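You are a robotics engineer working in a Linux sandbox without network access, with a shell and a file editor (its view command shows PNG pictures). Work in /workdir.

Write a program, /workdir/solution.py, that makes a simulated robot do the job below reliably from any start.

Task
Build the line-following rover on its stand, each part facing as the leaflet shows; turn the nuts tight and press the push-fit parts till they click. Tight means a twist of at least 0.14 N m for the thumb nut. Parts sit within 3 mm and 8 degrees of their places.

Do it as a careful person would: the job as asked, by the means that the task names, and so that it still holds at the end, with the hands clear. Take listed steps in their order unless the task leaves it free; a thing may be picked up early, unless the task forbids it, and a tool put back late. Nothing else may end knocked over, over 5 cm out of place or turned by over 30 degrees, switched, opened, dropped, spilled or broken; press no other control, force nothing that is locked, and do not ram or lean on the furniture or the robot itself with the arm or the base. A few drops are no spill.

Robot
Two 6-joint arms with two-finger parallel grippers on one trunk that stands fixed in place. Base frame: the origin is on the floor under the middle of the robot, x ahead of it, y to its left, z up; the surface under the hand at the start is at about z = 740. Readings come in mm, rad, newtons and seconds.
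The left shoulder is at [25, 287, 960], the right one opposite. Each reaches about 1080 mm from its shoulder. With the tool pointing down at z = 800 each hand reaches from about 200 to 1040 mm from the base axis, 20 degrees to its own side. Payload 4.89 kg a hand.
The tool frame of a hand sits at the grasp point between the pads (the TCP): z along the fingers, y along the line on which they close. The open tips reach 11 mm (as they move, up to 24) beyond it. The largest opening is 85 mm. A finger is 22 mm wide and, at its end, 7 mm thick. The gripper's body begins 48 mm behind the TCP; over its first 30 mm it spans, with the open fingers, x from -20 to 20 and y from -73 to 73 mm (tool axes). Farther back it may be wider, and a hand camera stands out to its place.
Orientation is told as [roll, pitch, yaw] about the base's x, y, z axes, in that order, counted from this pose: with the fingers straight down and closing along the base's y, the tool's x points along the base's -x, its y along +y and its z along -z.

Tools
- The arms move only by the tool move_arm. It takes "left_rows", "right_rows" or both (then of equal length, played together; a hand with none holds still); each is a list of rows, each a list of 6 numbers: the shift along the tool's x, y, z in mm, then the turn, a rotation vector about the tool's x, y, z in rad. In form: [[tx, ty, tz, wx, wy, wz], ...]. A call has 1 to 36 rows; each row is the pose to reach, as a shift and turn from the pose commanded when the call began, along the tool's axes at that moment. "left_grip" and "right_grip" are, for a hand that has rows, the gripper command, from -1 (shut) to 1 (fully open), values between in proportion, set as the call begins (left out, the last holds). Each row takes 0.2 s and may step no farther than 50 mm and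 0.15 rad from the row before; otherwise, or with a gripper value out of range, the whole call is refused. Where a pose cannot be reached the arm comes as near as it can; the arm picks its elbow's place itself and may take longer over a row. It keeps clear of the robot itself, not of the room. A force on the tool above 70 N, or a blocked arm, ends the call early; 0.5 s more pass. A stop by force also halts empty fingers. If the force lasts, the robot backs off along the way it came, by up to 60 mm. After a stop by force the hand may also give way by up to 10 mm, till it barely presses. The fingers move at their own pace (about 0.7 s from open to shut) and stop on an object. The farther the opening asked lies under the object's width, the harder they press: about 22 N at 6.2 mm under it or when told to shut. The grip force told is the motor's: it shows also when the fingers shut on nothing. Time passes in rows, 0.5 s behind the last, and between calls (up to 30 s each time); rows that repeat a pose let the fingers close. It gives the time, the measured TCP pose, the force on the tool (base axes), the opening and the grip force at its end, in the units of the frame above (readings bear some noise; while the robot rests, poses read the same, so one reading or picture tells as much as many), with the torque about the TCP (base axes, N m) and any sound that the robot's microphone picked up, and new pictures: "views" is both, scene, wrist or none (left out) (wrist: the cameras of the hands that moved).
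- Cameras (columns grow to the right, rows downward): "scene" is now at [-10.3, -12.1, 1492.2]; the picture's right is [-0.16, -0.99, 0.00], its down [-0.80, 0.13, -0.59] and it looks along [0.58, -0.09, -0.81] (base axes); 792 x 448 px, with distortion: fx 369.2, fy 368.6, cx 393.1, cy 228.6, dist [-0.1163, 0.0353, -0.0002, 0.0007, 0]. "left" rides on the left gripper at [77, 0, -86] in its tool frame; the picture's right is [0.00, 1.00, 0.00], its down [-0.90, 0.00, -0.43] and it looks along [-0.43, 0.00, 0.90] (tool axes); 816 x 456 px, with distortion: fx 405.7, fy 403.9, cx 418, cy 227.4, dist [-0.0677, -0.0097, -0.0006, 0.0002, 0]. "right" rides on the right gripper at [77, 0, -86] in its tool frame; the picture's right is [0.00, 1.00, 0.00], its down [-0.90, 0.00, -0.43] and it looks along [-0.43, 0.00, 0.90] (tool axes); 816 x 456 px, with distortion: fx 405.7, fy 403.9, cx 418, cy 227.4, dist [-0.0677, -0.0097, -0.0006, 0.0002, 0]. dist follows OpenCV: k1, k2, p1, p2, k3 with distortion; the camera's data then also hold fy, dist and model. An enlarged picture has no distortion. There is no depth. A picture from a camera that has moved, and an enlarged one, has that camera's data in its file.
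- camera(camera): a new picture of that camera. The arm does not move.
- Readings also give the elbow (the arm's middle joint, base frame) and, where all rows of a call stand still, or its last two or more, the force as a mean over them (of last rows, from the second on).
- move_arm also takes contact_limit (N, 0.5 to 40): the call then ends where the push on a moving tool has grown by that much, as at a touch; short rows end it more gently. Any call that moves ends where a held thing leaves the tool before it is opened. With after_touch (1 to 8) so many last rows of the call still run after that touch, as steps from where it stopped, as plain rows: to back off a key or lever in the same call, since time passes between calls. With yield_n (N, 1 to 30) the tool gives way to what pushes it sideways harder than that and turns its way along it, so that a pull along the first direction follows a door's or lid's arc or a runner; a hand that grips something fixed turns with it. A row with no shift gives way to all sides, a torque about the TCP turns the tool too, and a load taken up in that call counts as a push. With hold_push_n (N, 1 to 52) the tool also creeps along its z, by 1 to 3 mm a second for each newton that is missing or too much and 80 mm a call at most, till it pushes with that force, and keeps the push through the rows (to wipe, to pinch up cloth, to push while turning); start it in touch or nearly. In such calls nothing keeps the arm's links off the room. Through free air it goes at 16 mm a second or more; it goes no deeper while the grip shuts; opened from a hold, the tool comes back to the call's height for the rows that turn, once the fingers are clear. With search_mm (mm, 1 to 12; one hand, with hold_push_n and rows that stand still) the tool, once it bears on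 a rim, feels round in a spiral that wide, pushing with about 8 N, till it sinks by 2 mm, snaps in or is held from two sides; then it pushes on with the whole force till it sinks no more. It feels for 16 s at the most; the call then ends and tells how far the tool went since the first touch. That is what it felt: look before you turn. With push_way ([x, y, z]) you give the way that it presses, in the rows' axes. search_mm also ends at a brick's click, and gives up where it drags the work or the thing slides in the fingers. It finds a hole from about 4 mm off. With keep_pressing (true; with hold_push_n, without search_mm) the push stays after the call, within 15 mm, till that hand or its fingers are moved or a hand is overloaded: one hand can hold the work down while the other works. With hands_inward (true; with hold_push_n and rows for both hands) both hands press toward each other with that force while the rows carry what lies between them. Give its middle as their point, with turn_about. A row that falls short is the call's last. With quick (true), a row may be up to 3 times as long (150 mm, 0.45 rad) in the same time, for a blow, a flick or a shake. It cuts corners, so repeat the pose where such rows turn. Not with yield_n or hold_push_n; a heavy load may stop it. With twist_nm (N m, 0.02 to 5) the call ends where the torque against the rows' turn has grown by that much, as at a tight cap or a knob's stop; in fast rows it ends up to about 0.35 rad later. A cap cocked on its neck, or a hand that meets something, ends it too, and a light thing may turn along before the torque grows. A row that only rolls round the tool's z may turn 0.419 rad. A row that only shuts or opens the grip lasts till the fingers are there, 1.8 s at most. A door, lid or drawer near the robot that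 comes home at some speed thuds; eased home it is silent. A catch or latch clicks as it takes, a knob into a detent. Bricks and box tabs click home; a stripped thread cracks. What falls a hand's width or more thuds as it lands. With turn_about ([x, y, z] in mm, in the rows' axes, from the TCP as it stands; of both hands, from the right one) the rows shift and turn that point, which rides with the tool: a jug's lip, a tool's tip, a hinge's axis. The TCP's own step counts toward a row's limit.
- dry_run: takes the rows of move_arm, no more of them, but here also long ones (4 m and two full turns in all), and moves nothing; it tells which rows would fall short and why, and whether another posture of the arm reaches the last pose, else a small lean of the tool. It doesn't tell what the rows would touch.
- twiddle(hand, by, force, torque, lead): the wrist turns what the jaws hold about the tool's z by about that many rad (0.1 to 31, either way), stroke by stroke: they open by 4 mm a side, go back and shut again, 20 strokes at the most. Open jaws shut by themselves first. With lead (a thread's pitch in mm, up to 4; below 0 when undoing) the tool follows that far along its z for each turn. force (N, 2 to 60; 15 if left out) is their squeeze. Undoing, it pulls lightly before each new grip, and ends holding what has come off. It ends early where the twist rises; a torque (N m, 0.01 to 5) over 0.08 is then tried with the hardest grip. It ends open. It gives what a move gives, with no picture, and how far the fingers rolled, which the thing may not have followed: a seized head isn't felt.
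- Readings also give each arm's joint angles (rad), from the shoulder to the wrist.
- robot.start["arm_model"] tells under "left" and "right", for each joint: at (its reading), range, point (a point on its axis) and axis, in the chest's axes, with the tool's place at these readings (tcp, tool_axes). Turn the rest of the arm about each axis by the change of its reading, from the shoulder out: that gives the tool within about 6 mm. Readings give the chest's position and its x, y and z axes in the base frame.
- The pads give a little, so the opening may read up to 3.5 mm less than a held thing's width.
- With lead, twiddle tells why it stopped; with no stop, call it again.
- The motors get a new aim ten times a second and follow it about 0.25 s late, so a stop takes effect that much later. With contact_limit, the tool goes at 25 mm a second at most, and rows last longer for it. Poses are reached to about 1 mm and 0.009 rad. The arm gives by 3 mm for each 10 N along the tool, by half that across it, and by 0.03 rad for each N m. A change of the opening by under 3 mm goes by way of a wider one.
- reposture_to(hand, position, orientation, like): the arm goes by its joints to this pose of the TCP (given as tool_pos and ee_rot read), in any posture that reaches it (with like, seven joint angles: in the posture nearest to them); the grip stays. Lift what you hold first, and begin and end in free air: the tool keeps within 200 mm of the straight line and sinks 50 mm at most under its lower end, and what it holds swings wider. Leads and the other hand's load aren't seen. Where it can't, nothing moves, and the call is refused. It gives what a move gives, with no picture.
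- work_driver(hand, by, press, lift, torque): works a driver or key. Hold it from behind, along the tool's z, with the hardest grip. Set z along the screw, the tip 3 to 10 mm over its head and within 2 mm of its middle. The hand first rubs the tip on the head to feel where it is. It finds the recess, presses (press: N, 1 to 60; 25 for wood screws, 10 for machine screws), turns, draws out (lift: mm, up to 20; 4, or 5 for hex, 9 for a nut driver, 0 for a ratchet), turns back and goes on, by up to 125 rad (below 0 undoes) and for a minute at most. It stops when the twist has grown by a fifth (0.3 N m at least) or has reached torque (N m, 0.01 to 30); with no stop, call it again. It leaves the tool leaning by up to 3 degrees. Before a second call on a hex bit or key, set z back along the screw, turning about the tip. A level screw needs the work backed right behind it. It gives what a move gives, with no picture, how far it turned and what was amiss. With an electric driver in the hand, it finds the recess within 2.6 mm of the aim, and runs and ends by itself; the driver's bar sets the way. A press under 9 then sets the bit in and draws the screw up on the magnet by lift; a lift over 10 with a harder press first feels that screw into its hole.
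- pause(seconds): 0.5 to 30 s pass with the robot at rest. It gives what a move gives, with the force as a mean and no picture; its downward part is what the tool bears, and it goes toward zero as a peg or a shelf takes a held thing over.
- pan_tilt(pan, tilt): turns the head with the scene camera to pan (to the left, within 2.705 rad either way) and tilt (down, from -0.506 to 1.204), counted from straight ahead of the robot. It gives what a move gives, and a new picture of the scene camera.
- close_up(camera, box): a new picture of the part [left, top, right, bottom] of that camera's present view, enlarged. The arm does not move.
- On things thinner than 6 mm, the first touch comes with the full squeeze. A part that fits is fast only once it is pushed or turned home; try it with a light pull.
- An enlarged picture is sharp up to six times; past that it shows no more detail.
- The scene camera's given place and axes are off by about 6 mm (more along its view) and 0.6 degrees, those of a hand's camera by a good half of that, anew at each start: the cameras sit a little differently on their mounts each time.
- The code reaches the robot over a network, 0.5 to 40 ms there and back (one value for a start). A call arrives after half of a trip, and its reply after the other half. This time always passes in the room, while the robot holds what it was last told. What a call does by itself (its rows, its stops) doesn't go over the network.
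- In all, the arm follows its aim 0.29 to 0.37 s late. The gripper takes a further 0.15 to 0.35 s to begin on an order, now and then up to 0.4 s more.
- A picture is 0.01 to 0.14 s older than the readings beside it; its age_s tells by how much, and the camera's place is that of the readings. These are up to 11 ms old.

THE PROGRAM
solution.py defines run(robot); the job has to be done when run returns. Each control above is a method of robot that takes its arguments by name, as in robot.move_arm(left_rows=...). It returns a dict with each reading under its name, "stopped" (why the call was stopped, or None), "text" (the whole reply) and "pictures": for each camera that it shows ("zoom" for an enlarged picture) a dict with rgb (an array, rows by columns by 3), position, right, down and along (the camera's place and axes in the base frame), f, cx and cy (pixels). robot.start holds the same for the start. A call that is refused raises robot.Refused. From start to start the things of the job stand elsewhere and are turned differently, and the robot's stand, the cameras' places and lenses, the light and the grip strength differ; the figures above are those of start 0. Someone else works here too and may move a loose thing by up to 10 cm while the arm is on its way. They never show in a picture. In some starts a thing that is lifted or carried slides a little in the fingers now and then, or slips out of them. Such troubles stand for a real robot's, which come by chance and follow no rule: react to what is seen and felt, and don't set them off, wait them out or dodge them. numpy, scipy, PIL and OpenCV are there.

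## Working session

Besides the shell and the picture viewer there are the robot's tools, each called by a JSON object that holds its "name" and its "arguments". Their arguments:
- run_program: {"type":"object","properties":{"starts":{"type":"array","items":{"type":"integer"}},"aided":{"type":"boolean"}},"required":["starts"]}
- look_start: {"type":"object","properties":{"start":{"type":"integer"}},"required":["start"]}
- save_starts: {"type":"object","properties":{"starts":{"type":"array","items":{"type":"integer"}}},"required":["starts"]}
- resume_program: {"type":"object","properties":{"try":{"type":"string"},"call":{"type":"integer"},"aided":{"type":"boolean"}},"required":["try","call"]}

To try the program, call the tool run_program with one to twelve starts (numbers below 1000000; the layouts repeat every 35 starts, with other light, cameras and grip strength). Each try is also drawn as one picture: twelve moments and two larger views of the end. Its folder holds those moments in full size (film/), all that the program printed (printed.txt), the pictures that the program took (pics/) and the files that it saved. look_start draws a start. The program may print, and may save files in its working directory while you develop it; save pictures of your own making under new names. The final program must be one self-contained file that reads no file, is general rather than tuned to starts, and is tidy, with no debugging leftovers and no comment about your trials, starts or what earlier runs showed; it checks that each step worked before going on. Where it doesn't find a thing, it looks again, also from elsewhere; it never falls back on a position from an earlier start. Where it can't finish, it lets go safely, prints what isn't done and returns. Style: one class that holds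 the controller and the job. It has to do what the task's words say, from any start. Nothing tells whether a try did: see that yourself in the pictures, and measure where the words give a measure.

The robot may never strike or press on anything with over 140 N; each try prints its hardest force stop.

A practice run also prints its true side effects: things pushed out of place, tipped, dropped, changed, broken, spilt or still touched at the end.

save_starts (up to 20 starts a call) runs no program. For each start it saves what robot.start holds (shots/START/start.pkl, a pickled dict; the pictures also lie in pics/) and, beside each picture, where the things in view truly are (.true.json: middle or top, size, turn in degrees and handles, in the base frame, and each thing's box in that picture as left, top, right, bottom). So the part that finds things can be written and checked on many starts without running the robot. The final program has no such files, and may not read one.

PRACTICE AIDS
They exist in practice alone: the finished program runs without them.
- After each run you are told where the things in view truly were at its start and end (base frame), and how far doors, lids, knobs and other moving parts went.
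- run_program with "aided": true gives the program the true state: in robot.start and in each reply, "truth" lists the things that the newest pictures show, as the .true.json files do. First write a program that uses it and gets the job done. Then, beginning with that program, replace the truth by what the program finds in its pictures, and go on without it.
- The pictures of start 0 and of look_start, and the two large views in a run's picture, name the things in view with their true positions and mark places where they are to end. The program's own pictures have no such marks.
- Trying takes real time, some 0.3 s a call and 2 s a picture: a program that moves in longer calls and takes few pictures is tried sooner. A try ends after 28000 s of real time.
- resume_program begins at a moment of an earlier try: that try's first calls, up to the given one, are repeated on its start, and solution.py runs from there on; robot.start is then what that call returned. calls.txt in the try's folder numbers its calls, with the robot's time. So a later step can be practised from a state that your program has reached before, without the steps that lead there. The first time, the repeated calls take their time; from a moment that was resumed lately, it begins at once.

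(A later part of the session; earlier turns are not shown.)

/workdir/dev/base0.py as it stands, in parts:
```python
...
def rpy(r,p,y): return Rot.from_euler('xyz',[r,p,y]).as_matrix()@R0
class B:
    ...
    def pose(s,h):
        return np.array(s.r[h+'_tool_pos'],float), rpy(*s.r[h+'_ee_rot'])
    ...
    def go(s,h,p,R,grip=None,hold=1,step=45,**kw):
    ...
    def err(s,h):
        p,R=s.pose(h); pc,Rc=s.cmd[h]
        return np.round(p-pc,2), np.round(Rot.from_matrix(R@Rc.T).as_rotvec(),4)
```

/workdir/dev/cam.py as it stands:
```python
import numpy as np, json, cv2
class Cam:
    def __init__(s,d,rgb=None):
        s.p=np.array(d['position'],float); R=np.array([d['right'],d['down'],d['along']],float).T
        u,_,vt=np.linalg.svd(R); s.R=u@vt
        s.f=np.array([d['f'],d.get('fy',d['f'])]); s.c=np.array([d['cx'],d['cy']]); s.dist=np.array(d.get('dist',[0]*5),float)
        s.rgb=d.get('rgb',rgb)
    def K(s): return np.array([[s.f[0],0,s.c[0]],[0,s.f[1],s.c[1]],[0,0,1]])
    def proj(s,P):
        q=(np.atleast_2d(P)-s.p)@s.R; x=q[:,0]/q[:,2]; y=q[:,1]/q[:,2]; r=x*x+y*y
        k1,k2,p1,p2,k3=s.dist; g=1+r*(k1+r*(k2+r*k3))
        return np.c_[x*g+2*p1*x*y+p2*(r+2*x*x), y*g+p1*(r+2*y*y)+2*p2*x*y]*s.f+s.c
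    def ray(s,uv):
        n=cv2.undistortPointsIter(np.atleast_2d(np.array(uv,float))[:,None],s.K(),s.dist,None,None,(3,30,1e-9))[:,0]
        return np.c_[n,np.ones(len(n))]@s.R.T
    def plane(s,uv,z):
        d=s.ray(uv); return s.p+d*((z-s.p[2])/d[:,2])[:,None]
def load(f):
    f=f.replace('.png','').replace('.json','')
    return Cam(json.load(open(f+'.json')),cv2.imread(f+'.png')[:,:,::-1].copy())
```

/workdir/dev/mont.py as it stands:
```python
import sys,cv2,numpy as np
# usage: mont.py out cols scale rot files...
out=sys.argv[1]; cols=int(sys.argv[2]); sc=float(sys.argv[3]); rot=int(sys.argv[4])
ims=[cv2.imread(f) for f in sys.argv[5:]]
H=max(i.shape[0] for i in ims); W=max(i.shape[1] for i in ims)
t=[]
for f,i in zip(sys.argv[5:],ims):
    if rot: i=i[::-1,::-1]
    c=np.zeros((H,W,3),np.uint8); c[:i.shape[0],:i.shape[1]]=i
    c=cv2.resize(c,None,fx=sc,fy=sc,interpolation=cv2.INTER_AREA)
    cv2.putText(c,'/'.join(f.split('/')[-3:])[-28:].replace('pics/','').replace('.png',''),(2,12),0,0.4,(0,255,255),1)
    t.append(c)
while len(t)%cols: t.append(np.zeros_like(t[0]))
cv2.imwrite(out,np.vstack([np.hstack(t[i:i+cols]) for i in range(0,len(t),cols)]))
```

```bash
cd /workdir; cat dev/base0.py > solution.py; cat >> solution.py <<'EOF'
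def run(robot):
    b=B(robot); log=[]
    CAM=np.array([77,0,-86.]); AL=np.array([-0.43,0,0.903])
    def view(h,tag,t,d,pitch,yaw,zoom=None,plain=True):
        R=rpy(0,pitch,yaw); p=np.array(t)-R@(AL*d+CAM)
        p0=b.cmd[h][0]
        w=Rot.from_matrix(b.cmd[h][1].T@R).magnitude()
        if np.linalg.norm(p[:2]-p0[:2])>60 or w>0.5:
            b.go(h,[p0[0],p0[1],max(p0[2],900)],b.cmd[h][1],hold=0)
            b.go(h,[p[0],p[1],max(p[2],900)],R,hold=0)
        r=b.go(h,p,R,hold=2,views='wrist' if plain else 'none')
        e=dict(tag=tag,h=h,cmd=(p,R),r={k:v for k,v in r.items() if k!='pictures'},pics=[])
        if plain: e['pics'].append(r['pictures'][h])
        if zoom:
            w=zoom*405/d
            z=robot.close_up(camera=h,box=[int(418-w*1.79),int(227-w),int(418+w*1.79),int(227+w)])
            e['pics'].append(z['pictures']['zoom'])
        log.append(e); print(tag,b.err(h))
    b.go('left',[560,380,1050],rpy(0,0,0))
    C=[680,-10,780]
    for pitch,yaw,d in ((0.3,0,260),(0,0,260),(-0.35,0,260),(0,0.7,250),(0,1.57,250),(-0.4,1.57,250),(0.3,1.57,250),(0,2.2,250),(0,-0.7,250),(0,-1.57,250),(-0.4,-1.57,250),(0.3,-1.57,250)):
        if yaw==-0.7: b.go('right',[680,-10,950],rpy(0,0,0.7))
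        view('right','ch',C,d,pitch,yaw,zoom=75)
    b.go('right',[680,-100,950],rpy(0,0,0))
    for tag,t,zm in (('motor',[795,-132,751],35),('sensor',[790,-190,750],25),('wheel',[690,-165,776],40),('sonar',[684,-348,762],35),('nut',[543,-246,754],25),('ctrl',[508,-85,750],38),('mast',[548,50,775],50)):
        for pitch,yaw in ((0.3,0),(-0.2,0),(-0.2,1.57),(-0.2,-1.57)):
            if tag in('motor','sensor') and yaw: yaw*=0.7
            if yaw<0: b.go('right',[t[0]-30,t[1],930],rpy(0,0,0),hold=0)
            view('right',tag,t,220,pitch,yaw,zoom=zm,plain=False)
    b.go('right',[600,-300,1000],rpy(0,0,0))
    for tag,t,zm in (('cell',[529,300,757],38),('spacer',[644,191,763],25),('rmotor',[857,329,751],35),('deck',[933,190,757],70)):
        for pitch,yaw in ((0.3,0),(-0.2,0),(-0.2,1.2),(-0.2,-1.57)):
            if tag=='deck' and yaw>0: yaw=0.5
            if yaw<0: b.go('left',[t[0]-30,t[1],930],rpy(0,0,0),hold=0)
            view('left',tag,t,240,pitch,yaw,zoom=zm,plain=False)
    b.go('left',[680,100,950],rpy(0,0,0))
    for pitch,yaw,d in ((0.3,0,260),(-0.35,0,260),(0,1.57,250),(0,0,260),(0,-1.57,250)):
        view('left','ch',C,d,pitch,yaw,zoom=75)
    pickle.dump(log,open('log.pkl','wb'))
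EOF
```

```text
(no output)
```

{"name": "run_program", "arguments": {"starts": [1]}}

```text
start 1: the program ran to its end; ended at 289 s after 236 calls; force stops 0; side effects: none; picture: runs/005_start1/film.png
truly, at the start (base frame, mm): long spacer middle [809.0, 314.0, 755.0], turned 93.0 degrees; long spacer middle [644.0, 191.0, 763.0], turned -118.0 degrees; long spacer middle [777.0, 109.0, 755.0], turned -159.0 degrees; long spacer middle [496.0, 353.0, 755.0], turned 89.0 degrees; top deck middle [933.0, 190.0, 757.0], turned 129.0 degrees; gear motor middle [857.0, 329.0, 751.0], turned 39.0 degrees; rover wheel middle [690.0, 145.0, 776.0], turned -177.0 degrees; line sensor middle [730.0, 364.0, 758.0], turned -85.0 degrees; gear motor middle [795.0, -132.0, 751.0], turned -37.0 degrees; rover wheel middle [690.0, -165.0, 776.0], turned -174.0 degrees; line sensor middle [790.0, -190.0, 750.0], turned -10.0 degrees; battery cell middle [666.0, 335.0, 757.0], turned 156.0 degrees; battery cell middle [529.0, 300.0, 757.0], turned 103.0 degrees; thumb nut middle [502.0, -299.0, 746.0], turned 64.0 degrees; thumb nut middle [543.0, -246.0, 754.0], turned -30.0 degrees; thumb nut middle [655.0, -442.0, 746.0], turned 54.0 degrees
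truly, at the end (base frame, mm): long spacer middle [644.0, 191.0, 763.0], turned -118.0 degrees; long spacer middle [777.0, 109.0, 755.0], turned -159.0 degrees; long spacer middle [496.0, 353.0, 755.0], turned 89.0 degrees; top deck middle [933.0, 190.0, 757.0], turned 129.0 degrees; gear motor middle [857.0, 329.0, 751.0], turned 39.0 degrees; rover wheel middle [690.0, 145.0, 776.0], turned -177.0 degrees; gear motor middle [795.0, -132.0, 751.0], turned -37.0 degrees; rover wheel middle [690.0, -165.0, 776.0], turned -174.0 degrees; line sensor middle [790.0, -190.0, 750.0], turned -10.0 degrees; battery cell middle [666.0, 335.0, 757.0], turned 156.0 degrees; battery cell middle [529.0, 300.0, 757.0], turned 103.0 degrees; thumb nut middle [502.0, -299.0, 746.0], turned 64.0 degrees; thumb nut middle [543.0, -246.0, 754.0], turned -30.0 degrees; thumb nut middle [655.0, -442.0, 746.0], turned 54.0 degrees; thumb nut middle [542.0, -424.0, 746.0], turned -164.0 degrees; control module middle [512.0, -81.0, 749.0], turned 46.0 degrees
ar (array([-0.67, -0.27,  0.78]), array([ 0.001 ,  0.002 , -0.0006]))
sonar (array([ 0.23, -1.13,  0.08]), array([0.001, 0.   , 0.001]))
nut (array([-0.18, -0.8 ,  0.37]), array([-0.0019, -0.001 , -0.0014]))
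nut (array([ 1.13,  0.2 , -0.22]), array([ 0.0039, -0.    , -0.0012]))
nut (array([0.03, 0.33, 0.18]), array([ 0.001 , -0.002 , -0.0014]))
nut (array([ 0.03, -1.23, -0.42]), array([-0.001,  0.   , -0.002]))
ctrl (array([-0.78, -1.2 , -0.63]), array([0.   , 0.002, 0.   ]))
ctrl (array([ 0.53, -0.4 , -0.62]), array([ 0.0029, -0.003 ,  0.0006]))
ctrl (array([-0.37, -0.37, -0.02]), array([ 0.002, -0.   ,  0.001]))
ctrl (array([0.23, 0.97, 1.18]), array([-0.002 , -0.0029,  0.0016]))
mast (array([0.12, 1.1 , 0.57]), array([0.0019, 0.004 , 0.0014]))
mast (array([ 0.33, -0.4 , -0.12]), array([0.0039, 0.005 , 0.0028]))
mast (array([ 0.23, -0.07, -0.42]), array([ 0.001 , -0.002 , -0.0014]))
mast (array([ 0.83, -0.73, -1.72]), array([0.001 , 0.001 , 0.0048]))
cell (array([-0.7 , -1.3 ,  0.18]), array([0.0038, 0.    , 0.0008]))
cell (array([-0.05,  0.2 ,  0.29]), array([-0.0029, -0.003 , -0.0006]))
cell (array([-0.89, -0.36,  0.79]), array([ 0.0014, -0.0047, -0.0048]))
cell (array([ 0.14, -0.35, -1.21]), array([-0.002 ,  0.002 ,  0.0006]))
spacer (array([-0.2 ,  0.4 ,  0.28]), array([ 0.0029, -0.002 , -0.0009]))
spacer (array([1.65, 0.7 , 0.79]), array([ 0.002 , -0.004 ,  0.0004]))
spacer (array([-0.19,  0.44, -0.51]), array([ 0.0019, -0.0007, -0.001 ]))
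spacer (array([ 1.14, -0.55, -0.11]), array([-0.001 ,  0.0039, -0.0018]))
rmotor (array([ 0.2 ,  0.  , -0.12]), array([ 0.001 , -0.    , -0.0023]))
rmotor (array([ 0.05, -1.  ,  0.99]), array([0.   , 0.001, 0.   ]))
rmotor (array([-0.19, -1.86,  0.49]), array([-0.0021,  0.0029, -0.0036]))
rmotor (array([0.44, 0.05, 1.29]), array([ 0.003 , -0.002 , -0.0026]))
deck (array([-33.2 ,  67.9 ,   0.18]), array([-0.1413, -0.1508, -0.5689]))
deck (array([-19.95, 100.8 , -10.61]), array([-0.1434, -0.1439, -0.5731]))
deck (array([-35.07, 101.26,  -7.31]), array([-0.1433, -0.1502, -0.5672]))
deck (array([-1.36, 64.15, -6.91]), array([-0.146 , -0.1485, -0.5707]))
ch (array([-102.42,  243.8 ,  -28.22]), array([-0.1464, -0.1471, -0.5675]))
ch (array([-84.39, 287.9 , -44.73]), array([-0.1478, -0.1482, -0.5667]))
ch (array([-116.88,  251.7 ,  -26.45]), array([-0.1448, -0.1448, -0.5715]))
ch (array([-94.  , 266.3 , -35.98]), array([-0.1446, -0.1438, -0.5687]))
ch (array([-82.98, 240.6 , -32.05]), array([-0.147 , -0.1465, -0.5691]))
```

```bash
cd /workdir; cat > dev/dump.py <<'EOF'
import pickle,sys,cv2,numpy as np
log=pickle.load(open('runs/005_start1/log.pkl','rb'))
import os; os.makedirs('tmp/v',exist_ok=True)
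cnt={}
for e in log:
    k=cnt.get(e['tag'],0); cnt[e['tag']]=k+1
    cv2.imwrite(f"tmp/v/{e['tag']}{k}.png",e['pics'][-1]['rgb'][:,:,::-1])
def sheet(tags,out):
    rows=[]
    for t in tags:
        rows.append(np.hstack([cv2.imread(f'tmp/v/{t}{k}.png')[:450,200:610] for k in range(4)]))
    cv2.imwrite(out,np.vstack(rows))
sheet(['motor','sensor'],'tmp/a.png'); sheet(['wheel','sonar'],'tmp/b.png'); sheet(['nut','ctrl'],'tmp/c.png'); sheet(['mast','cell'],'tmp/d.png'); sheet(['spacer','rmotor'],'tmp/e.png')
EOF
python3 dev/dump.py
```

```text
(no output)
```

View /workdir/tmp/a.png

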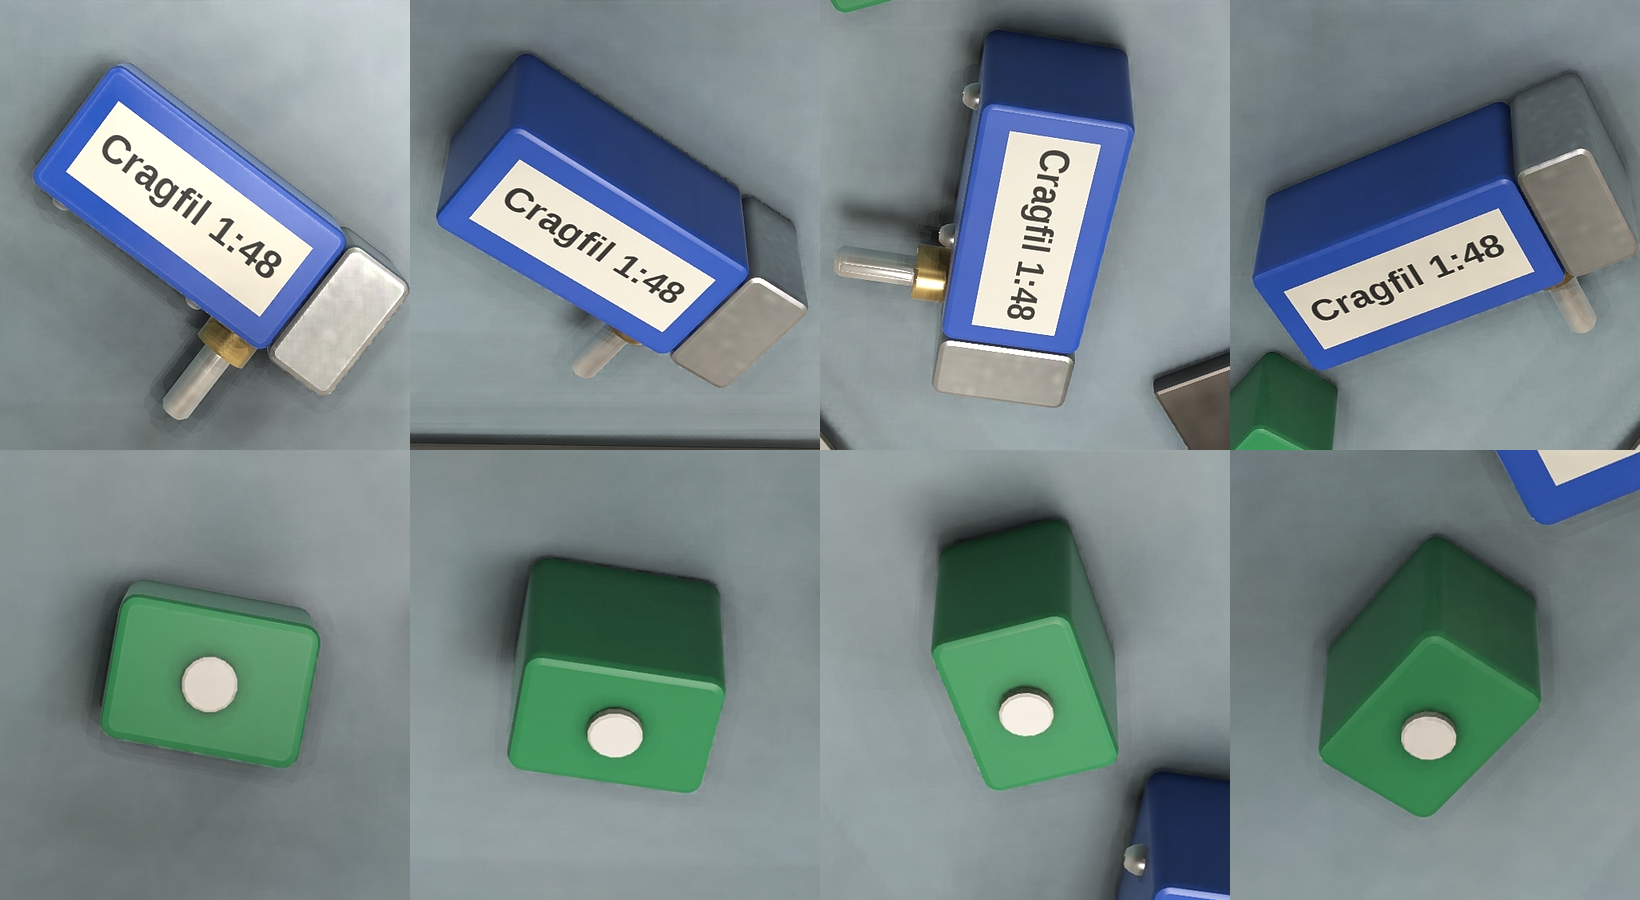

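View /workdir/tmp/b.png

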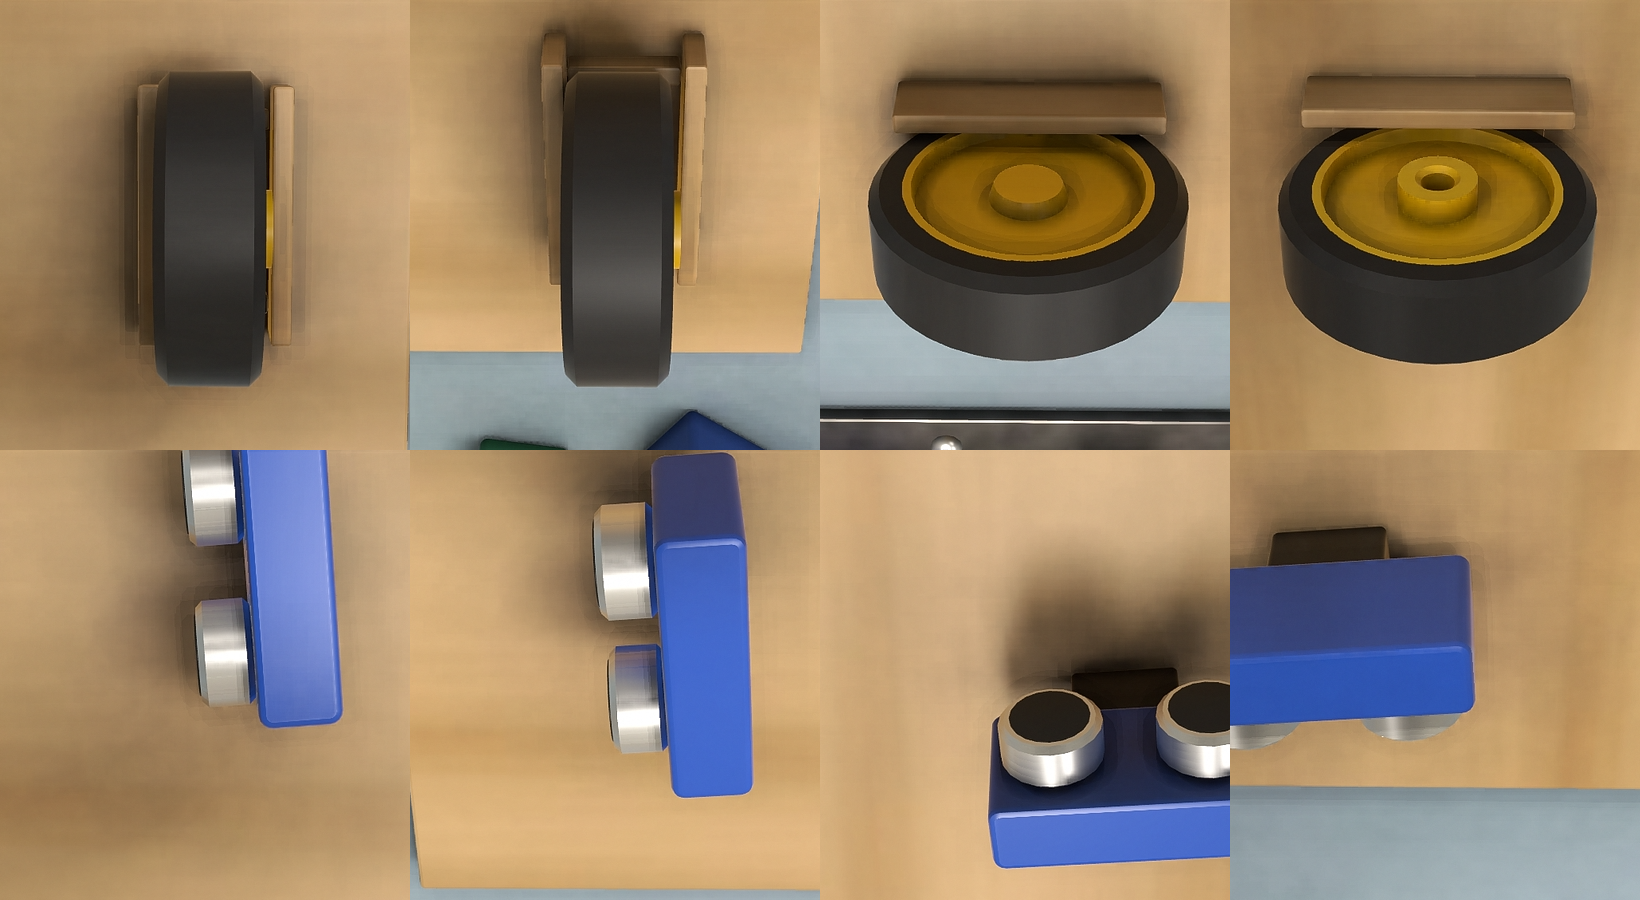

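View /workdir/tmp/c.png

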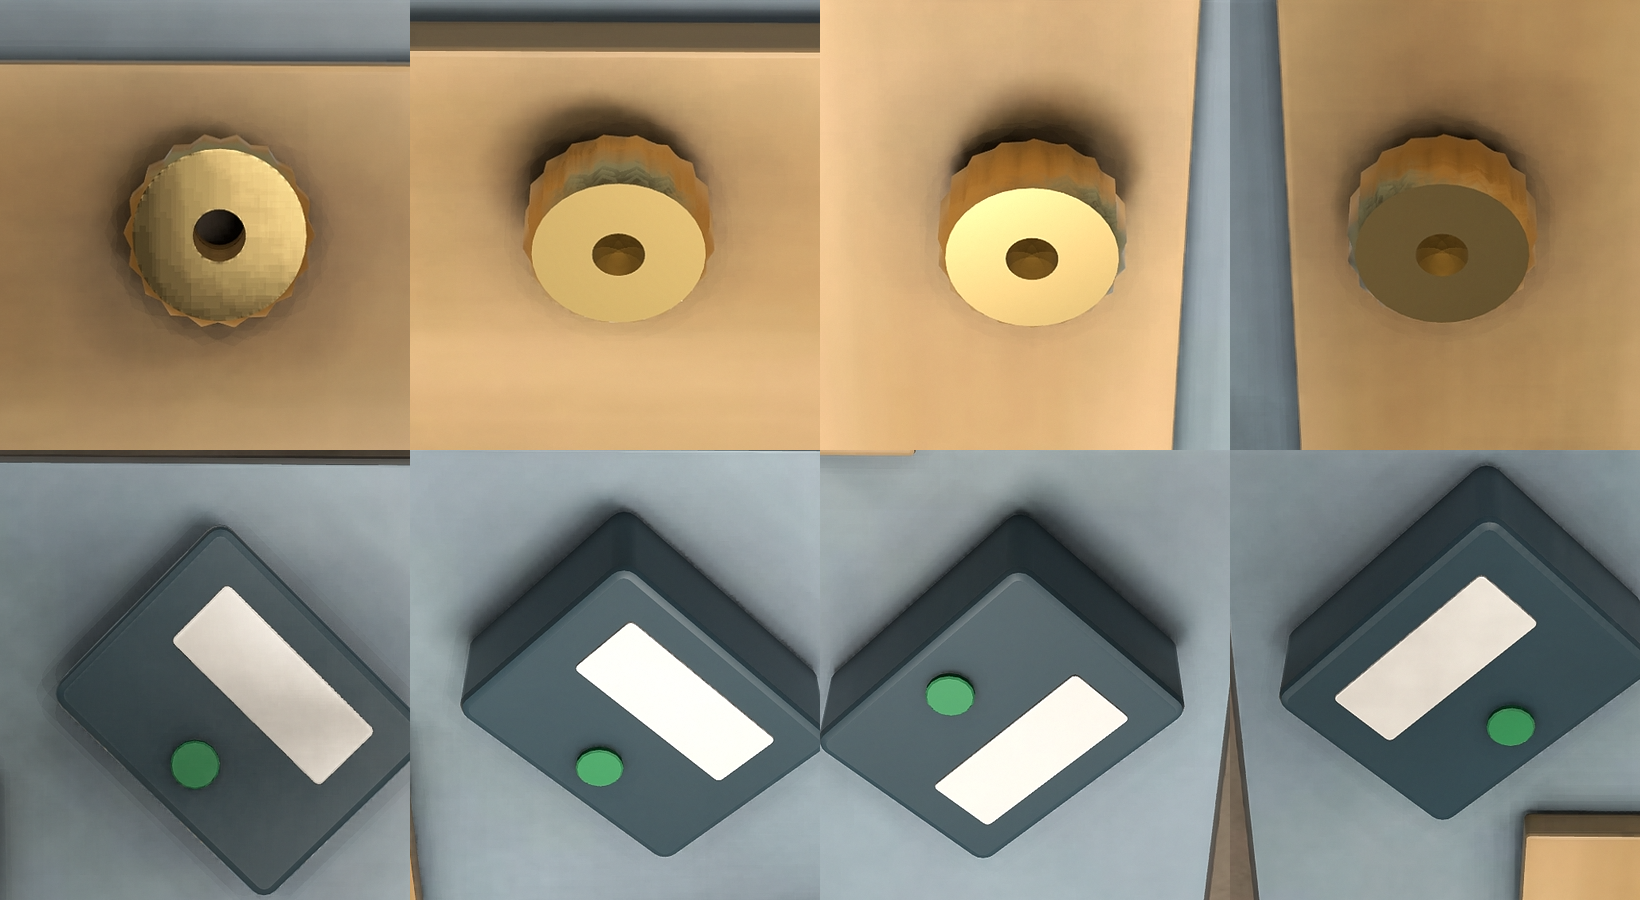

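View /workdir/tmp/d.png

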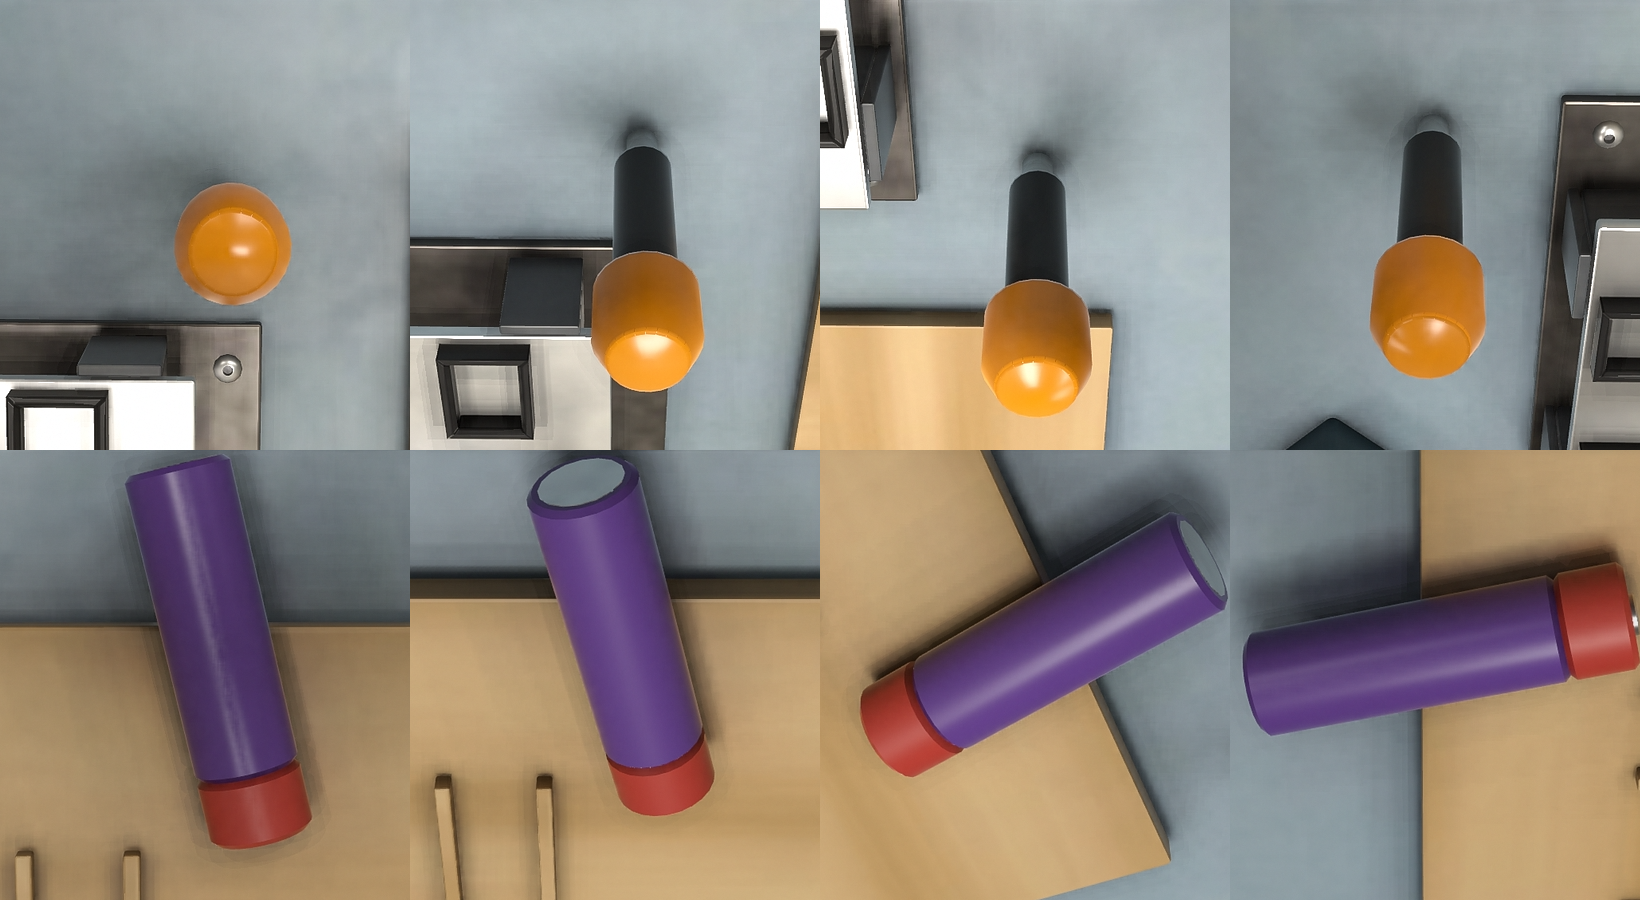

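View /workdir/tmp/e.png

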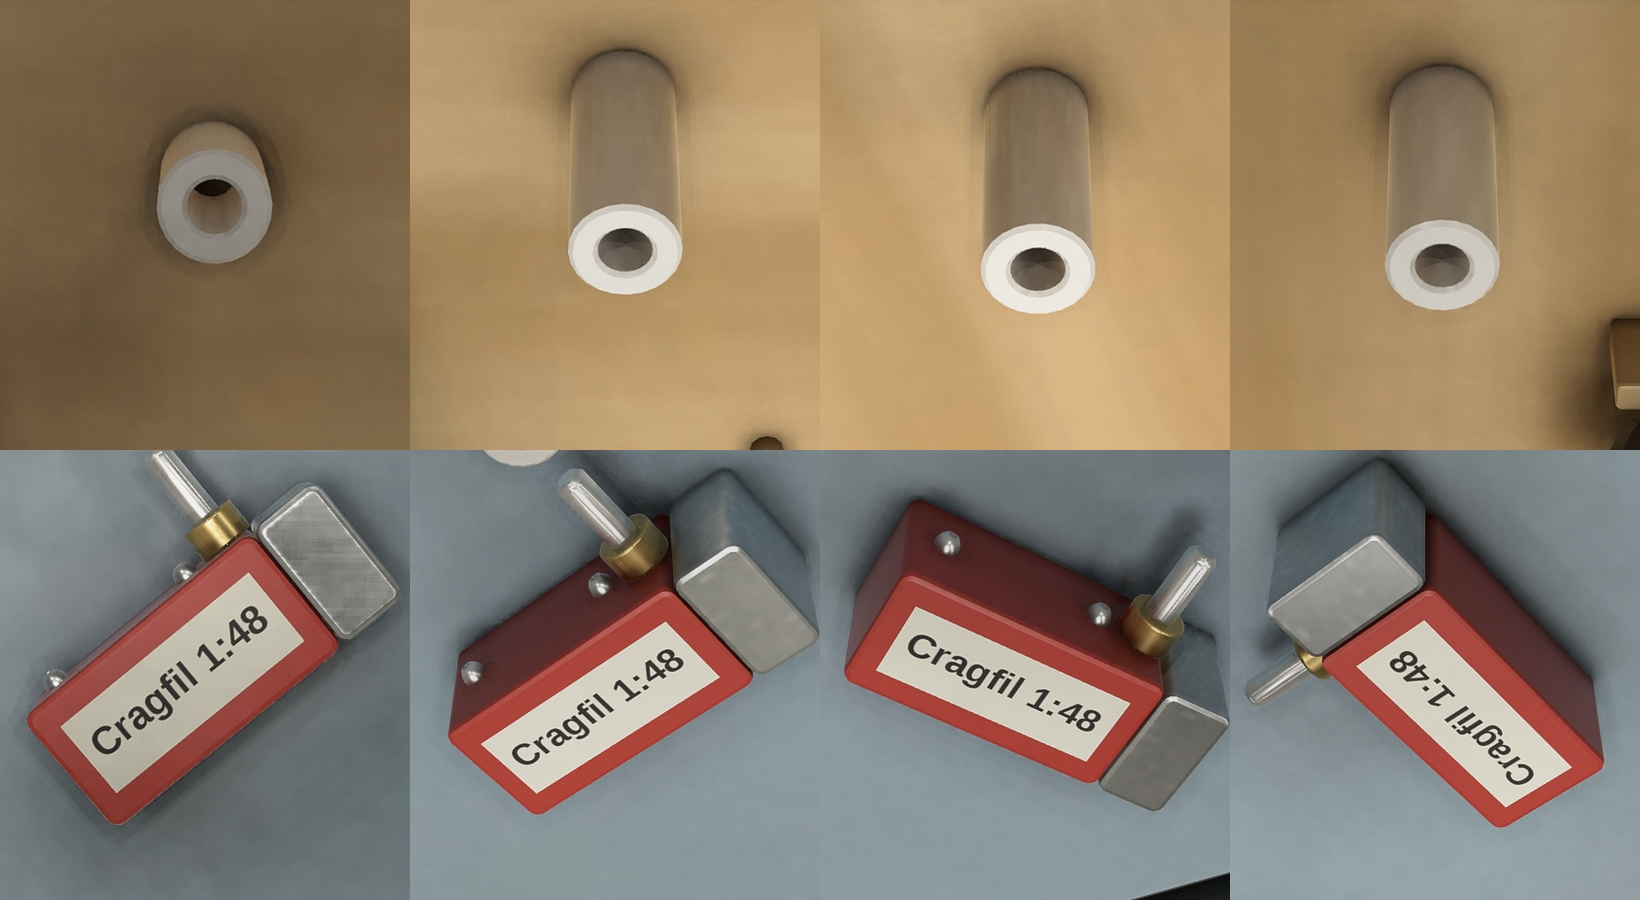

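```bash
cd /workdir
cat dev/base0.py dev/cam.py > solution.py; cat >> solution.py <<'EOF'
def run(robot):
    b=B(robot); log=[]; truth={}
    CAM=np.array([77,0,-86.]); AL=np.array([-0.43,0,0.903])
    def keep(r,cam,tag):
        log.append(dict(tag=tag,pic=r['pictures'][cam],truth=r.get('truth'),r={k:v for k,v in r.items() if k not in('pictures','truth')}))
    T=robot.start['truth']
    if isinstance(T,dict): T=T['things']
    W=[t['centre'] for t in T if 'wheel' in t['name']]
    S=np.mean(W,0); sx,sy=S[0],S[1]
    def both(pl,Rl,pr,Rr,views):
        rl=b.rows('left',pl,Rl); rr=b.rows('right',pr,Rr); n=max(len(rl),len(rr))+2
        rl+=[rl[-1]]*(n-len(rl)); rr+=[rr[-1]]*(n-len(rr))
        b.r=robot.move_arm(left_rows=rl,right_rows=rr,views=views); b.cmd['left']=(np.array(pl,float),Rl); b.cmd['right']=(np.array(pr,float),Rr)
        for h in b.cmd:
            if np.linalg.norm(b.err(h)[0])>5: print('short',h,b.err(h)); b.cmd[h]=b.pose(h)
        return b.r
    both([480,500,1080],rpy(0,0,0),[480,-500,1080],rpy(0,0,0),'none')
    r=robot.pan_tilt(pan=float(np.arctan2(sy,sx)),tilt=float(np.arctan2(750,sx+40))); keep(r,'scene','scene')
    c=Cam(r['pictures']['scene'])
    for x0,x1 in ((-240,60),(40,400)):
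        for y0,y1 in ((480,0),(0,-480)):
            uv=c.proj(np.array([[sx+x,sy+y,750] for x in (x0,x1) for y in (y0,y1)]))
            box=[int(v) for v in np.r_[uv.min(0),uv.max(0)]]
            keep(robot.close_up(camera='scene',box=box),'zoom','zoom')
    R=rpy(0,0.3,0)
    for dx in (-150,0,130):
        p=[np.array([sx+dx,sy+s*230,1090])-R@CAM for s in (1,-1)]
        r=both(p[0],R,p[1],R,'wrist'); keep(r,'left','left'); keep(r,'right','right')
    pickle.dump(log,open('log.pkl','wb'))
EOF
cp solution.py dev/survey0.py
```

```text
(no output)
```

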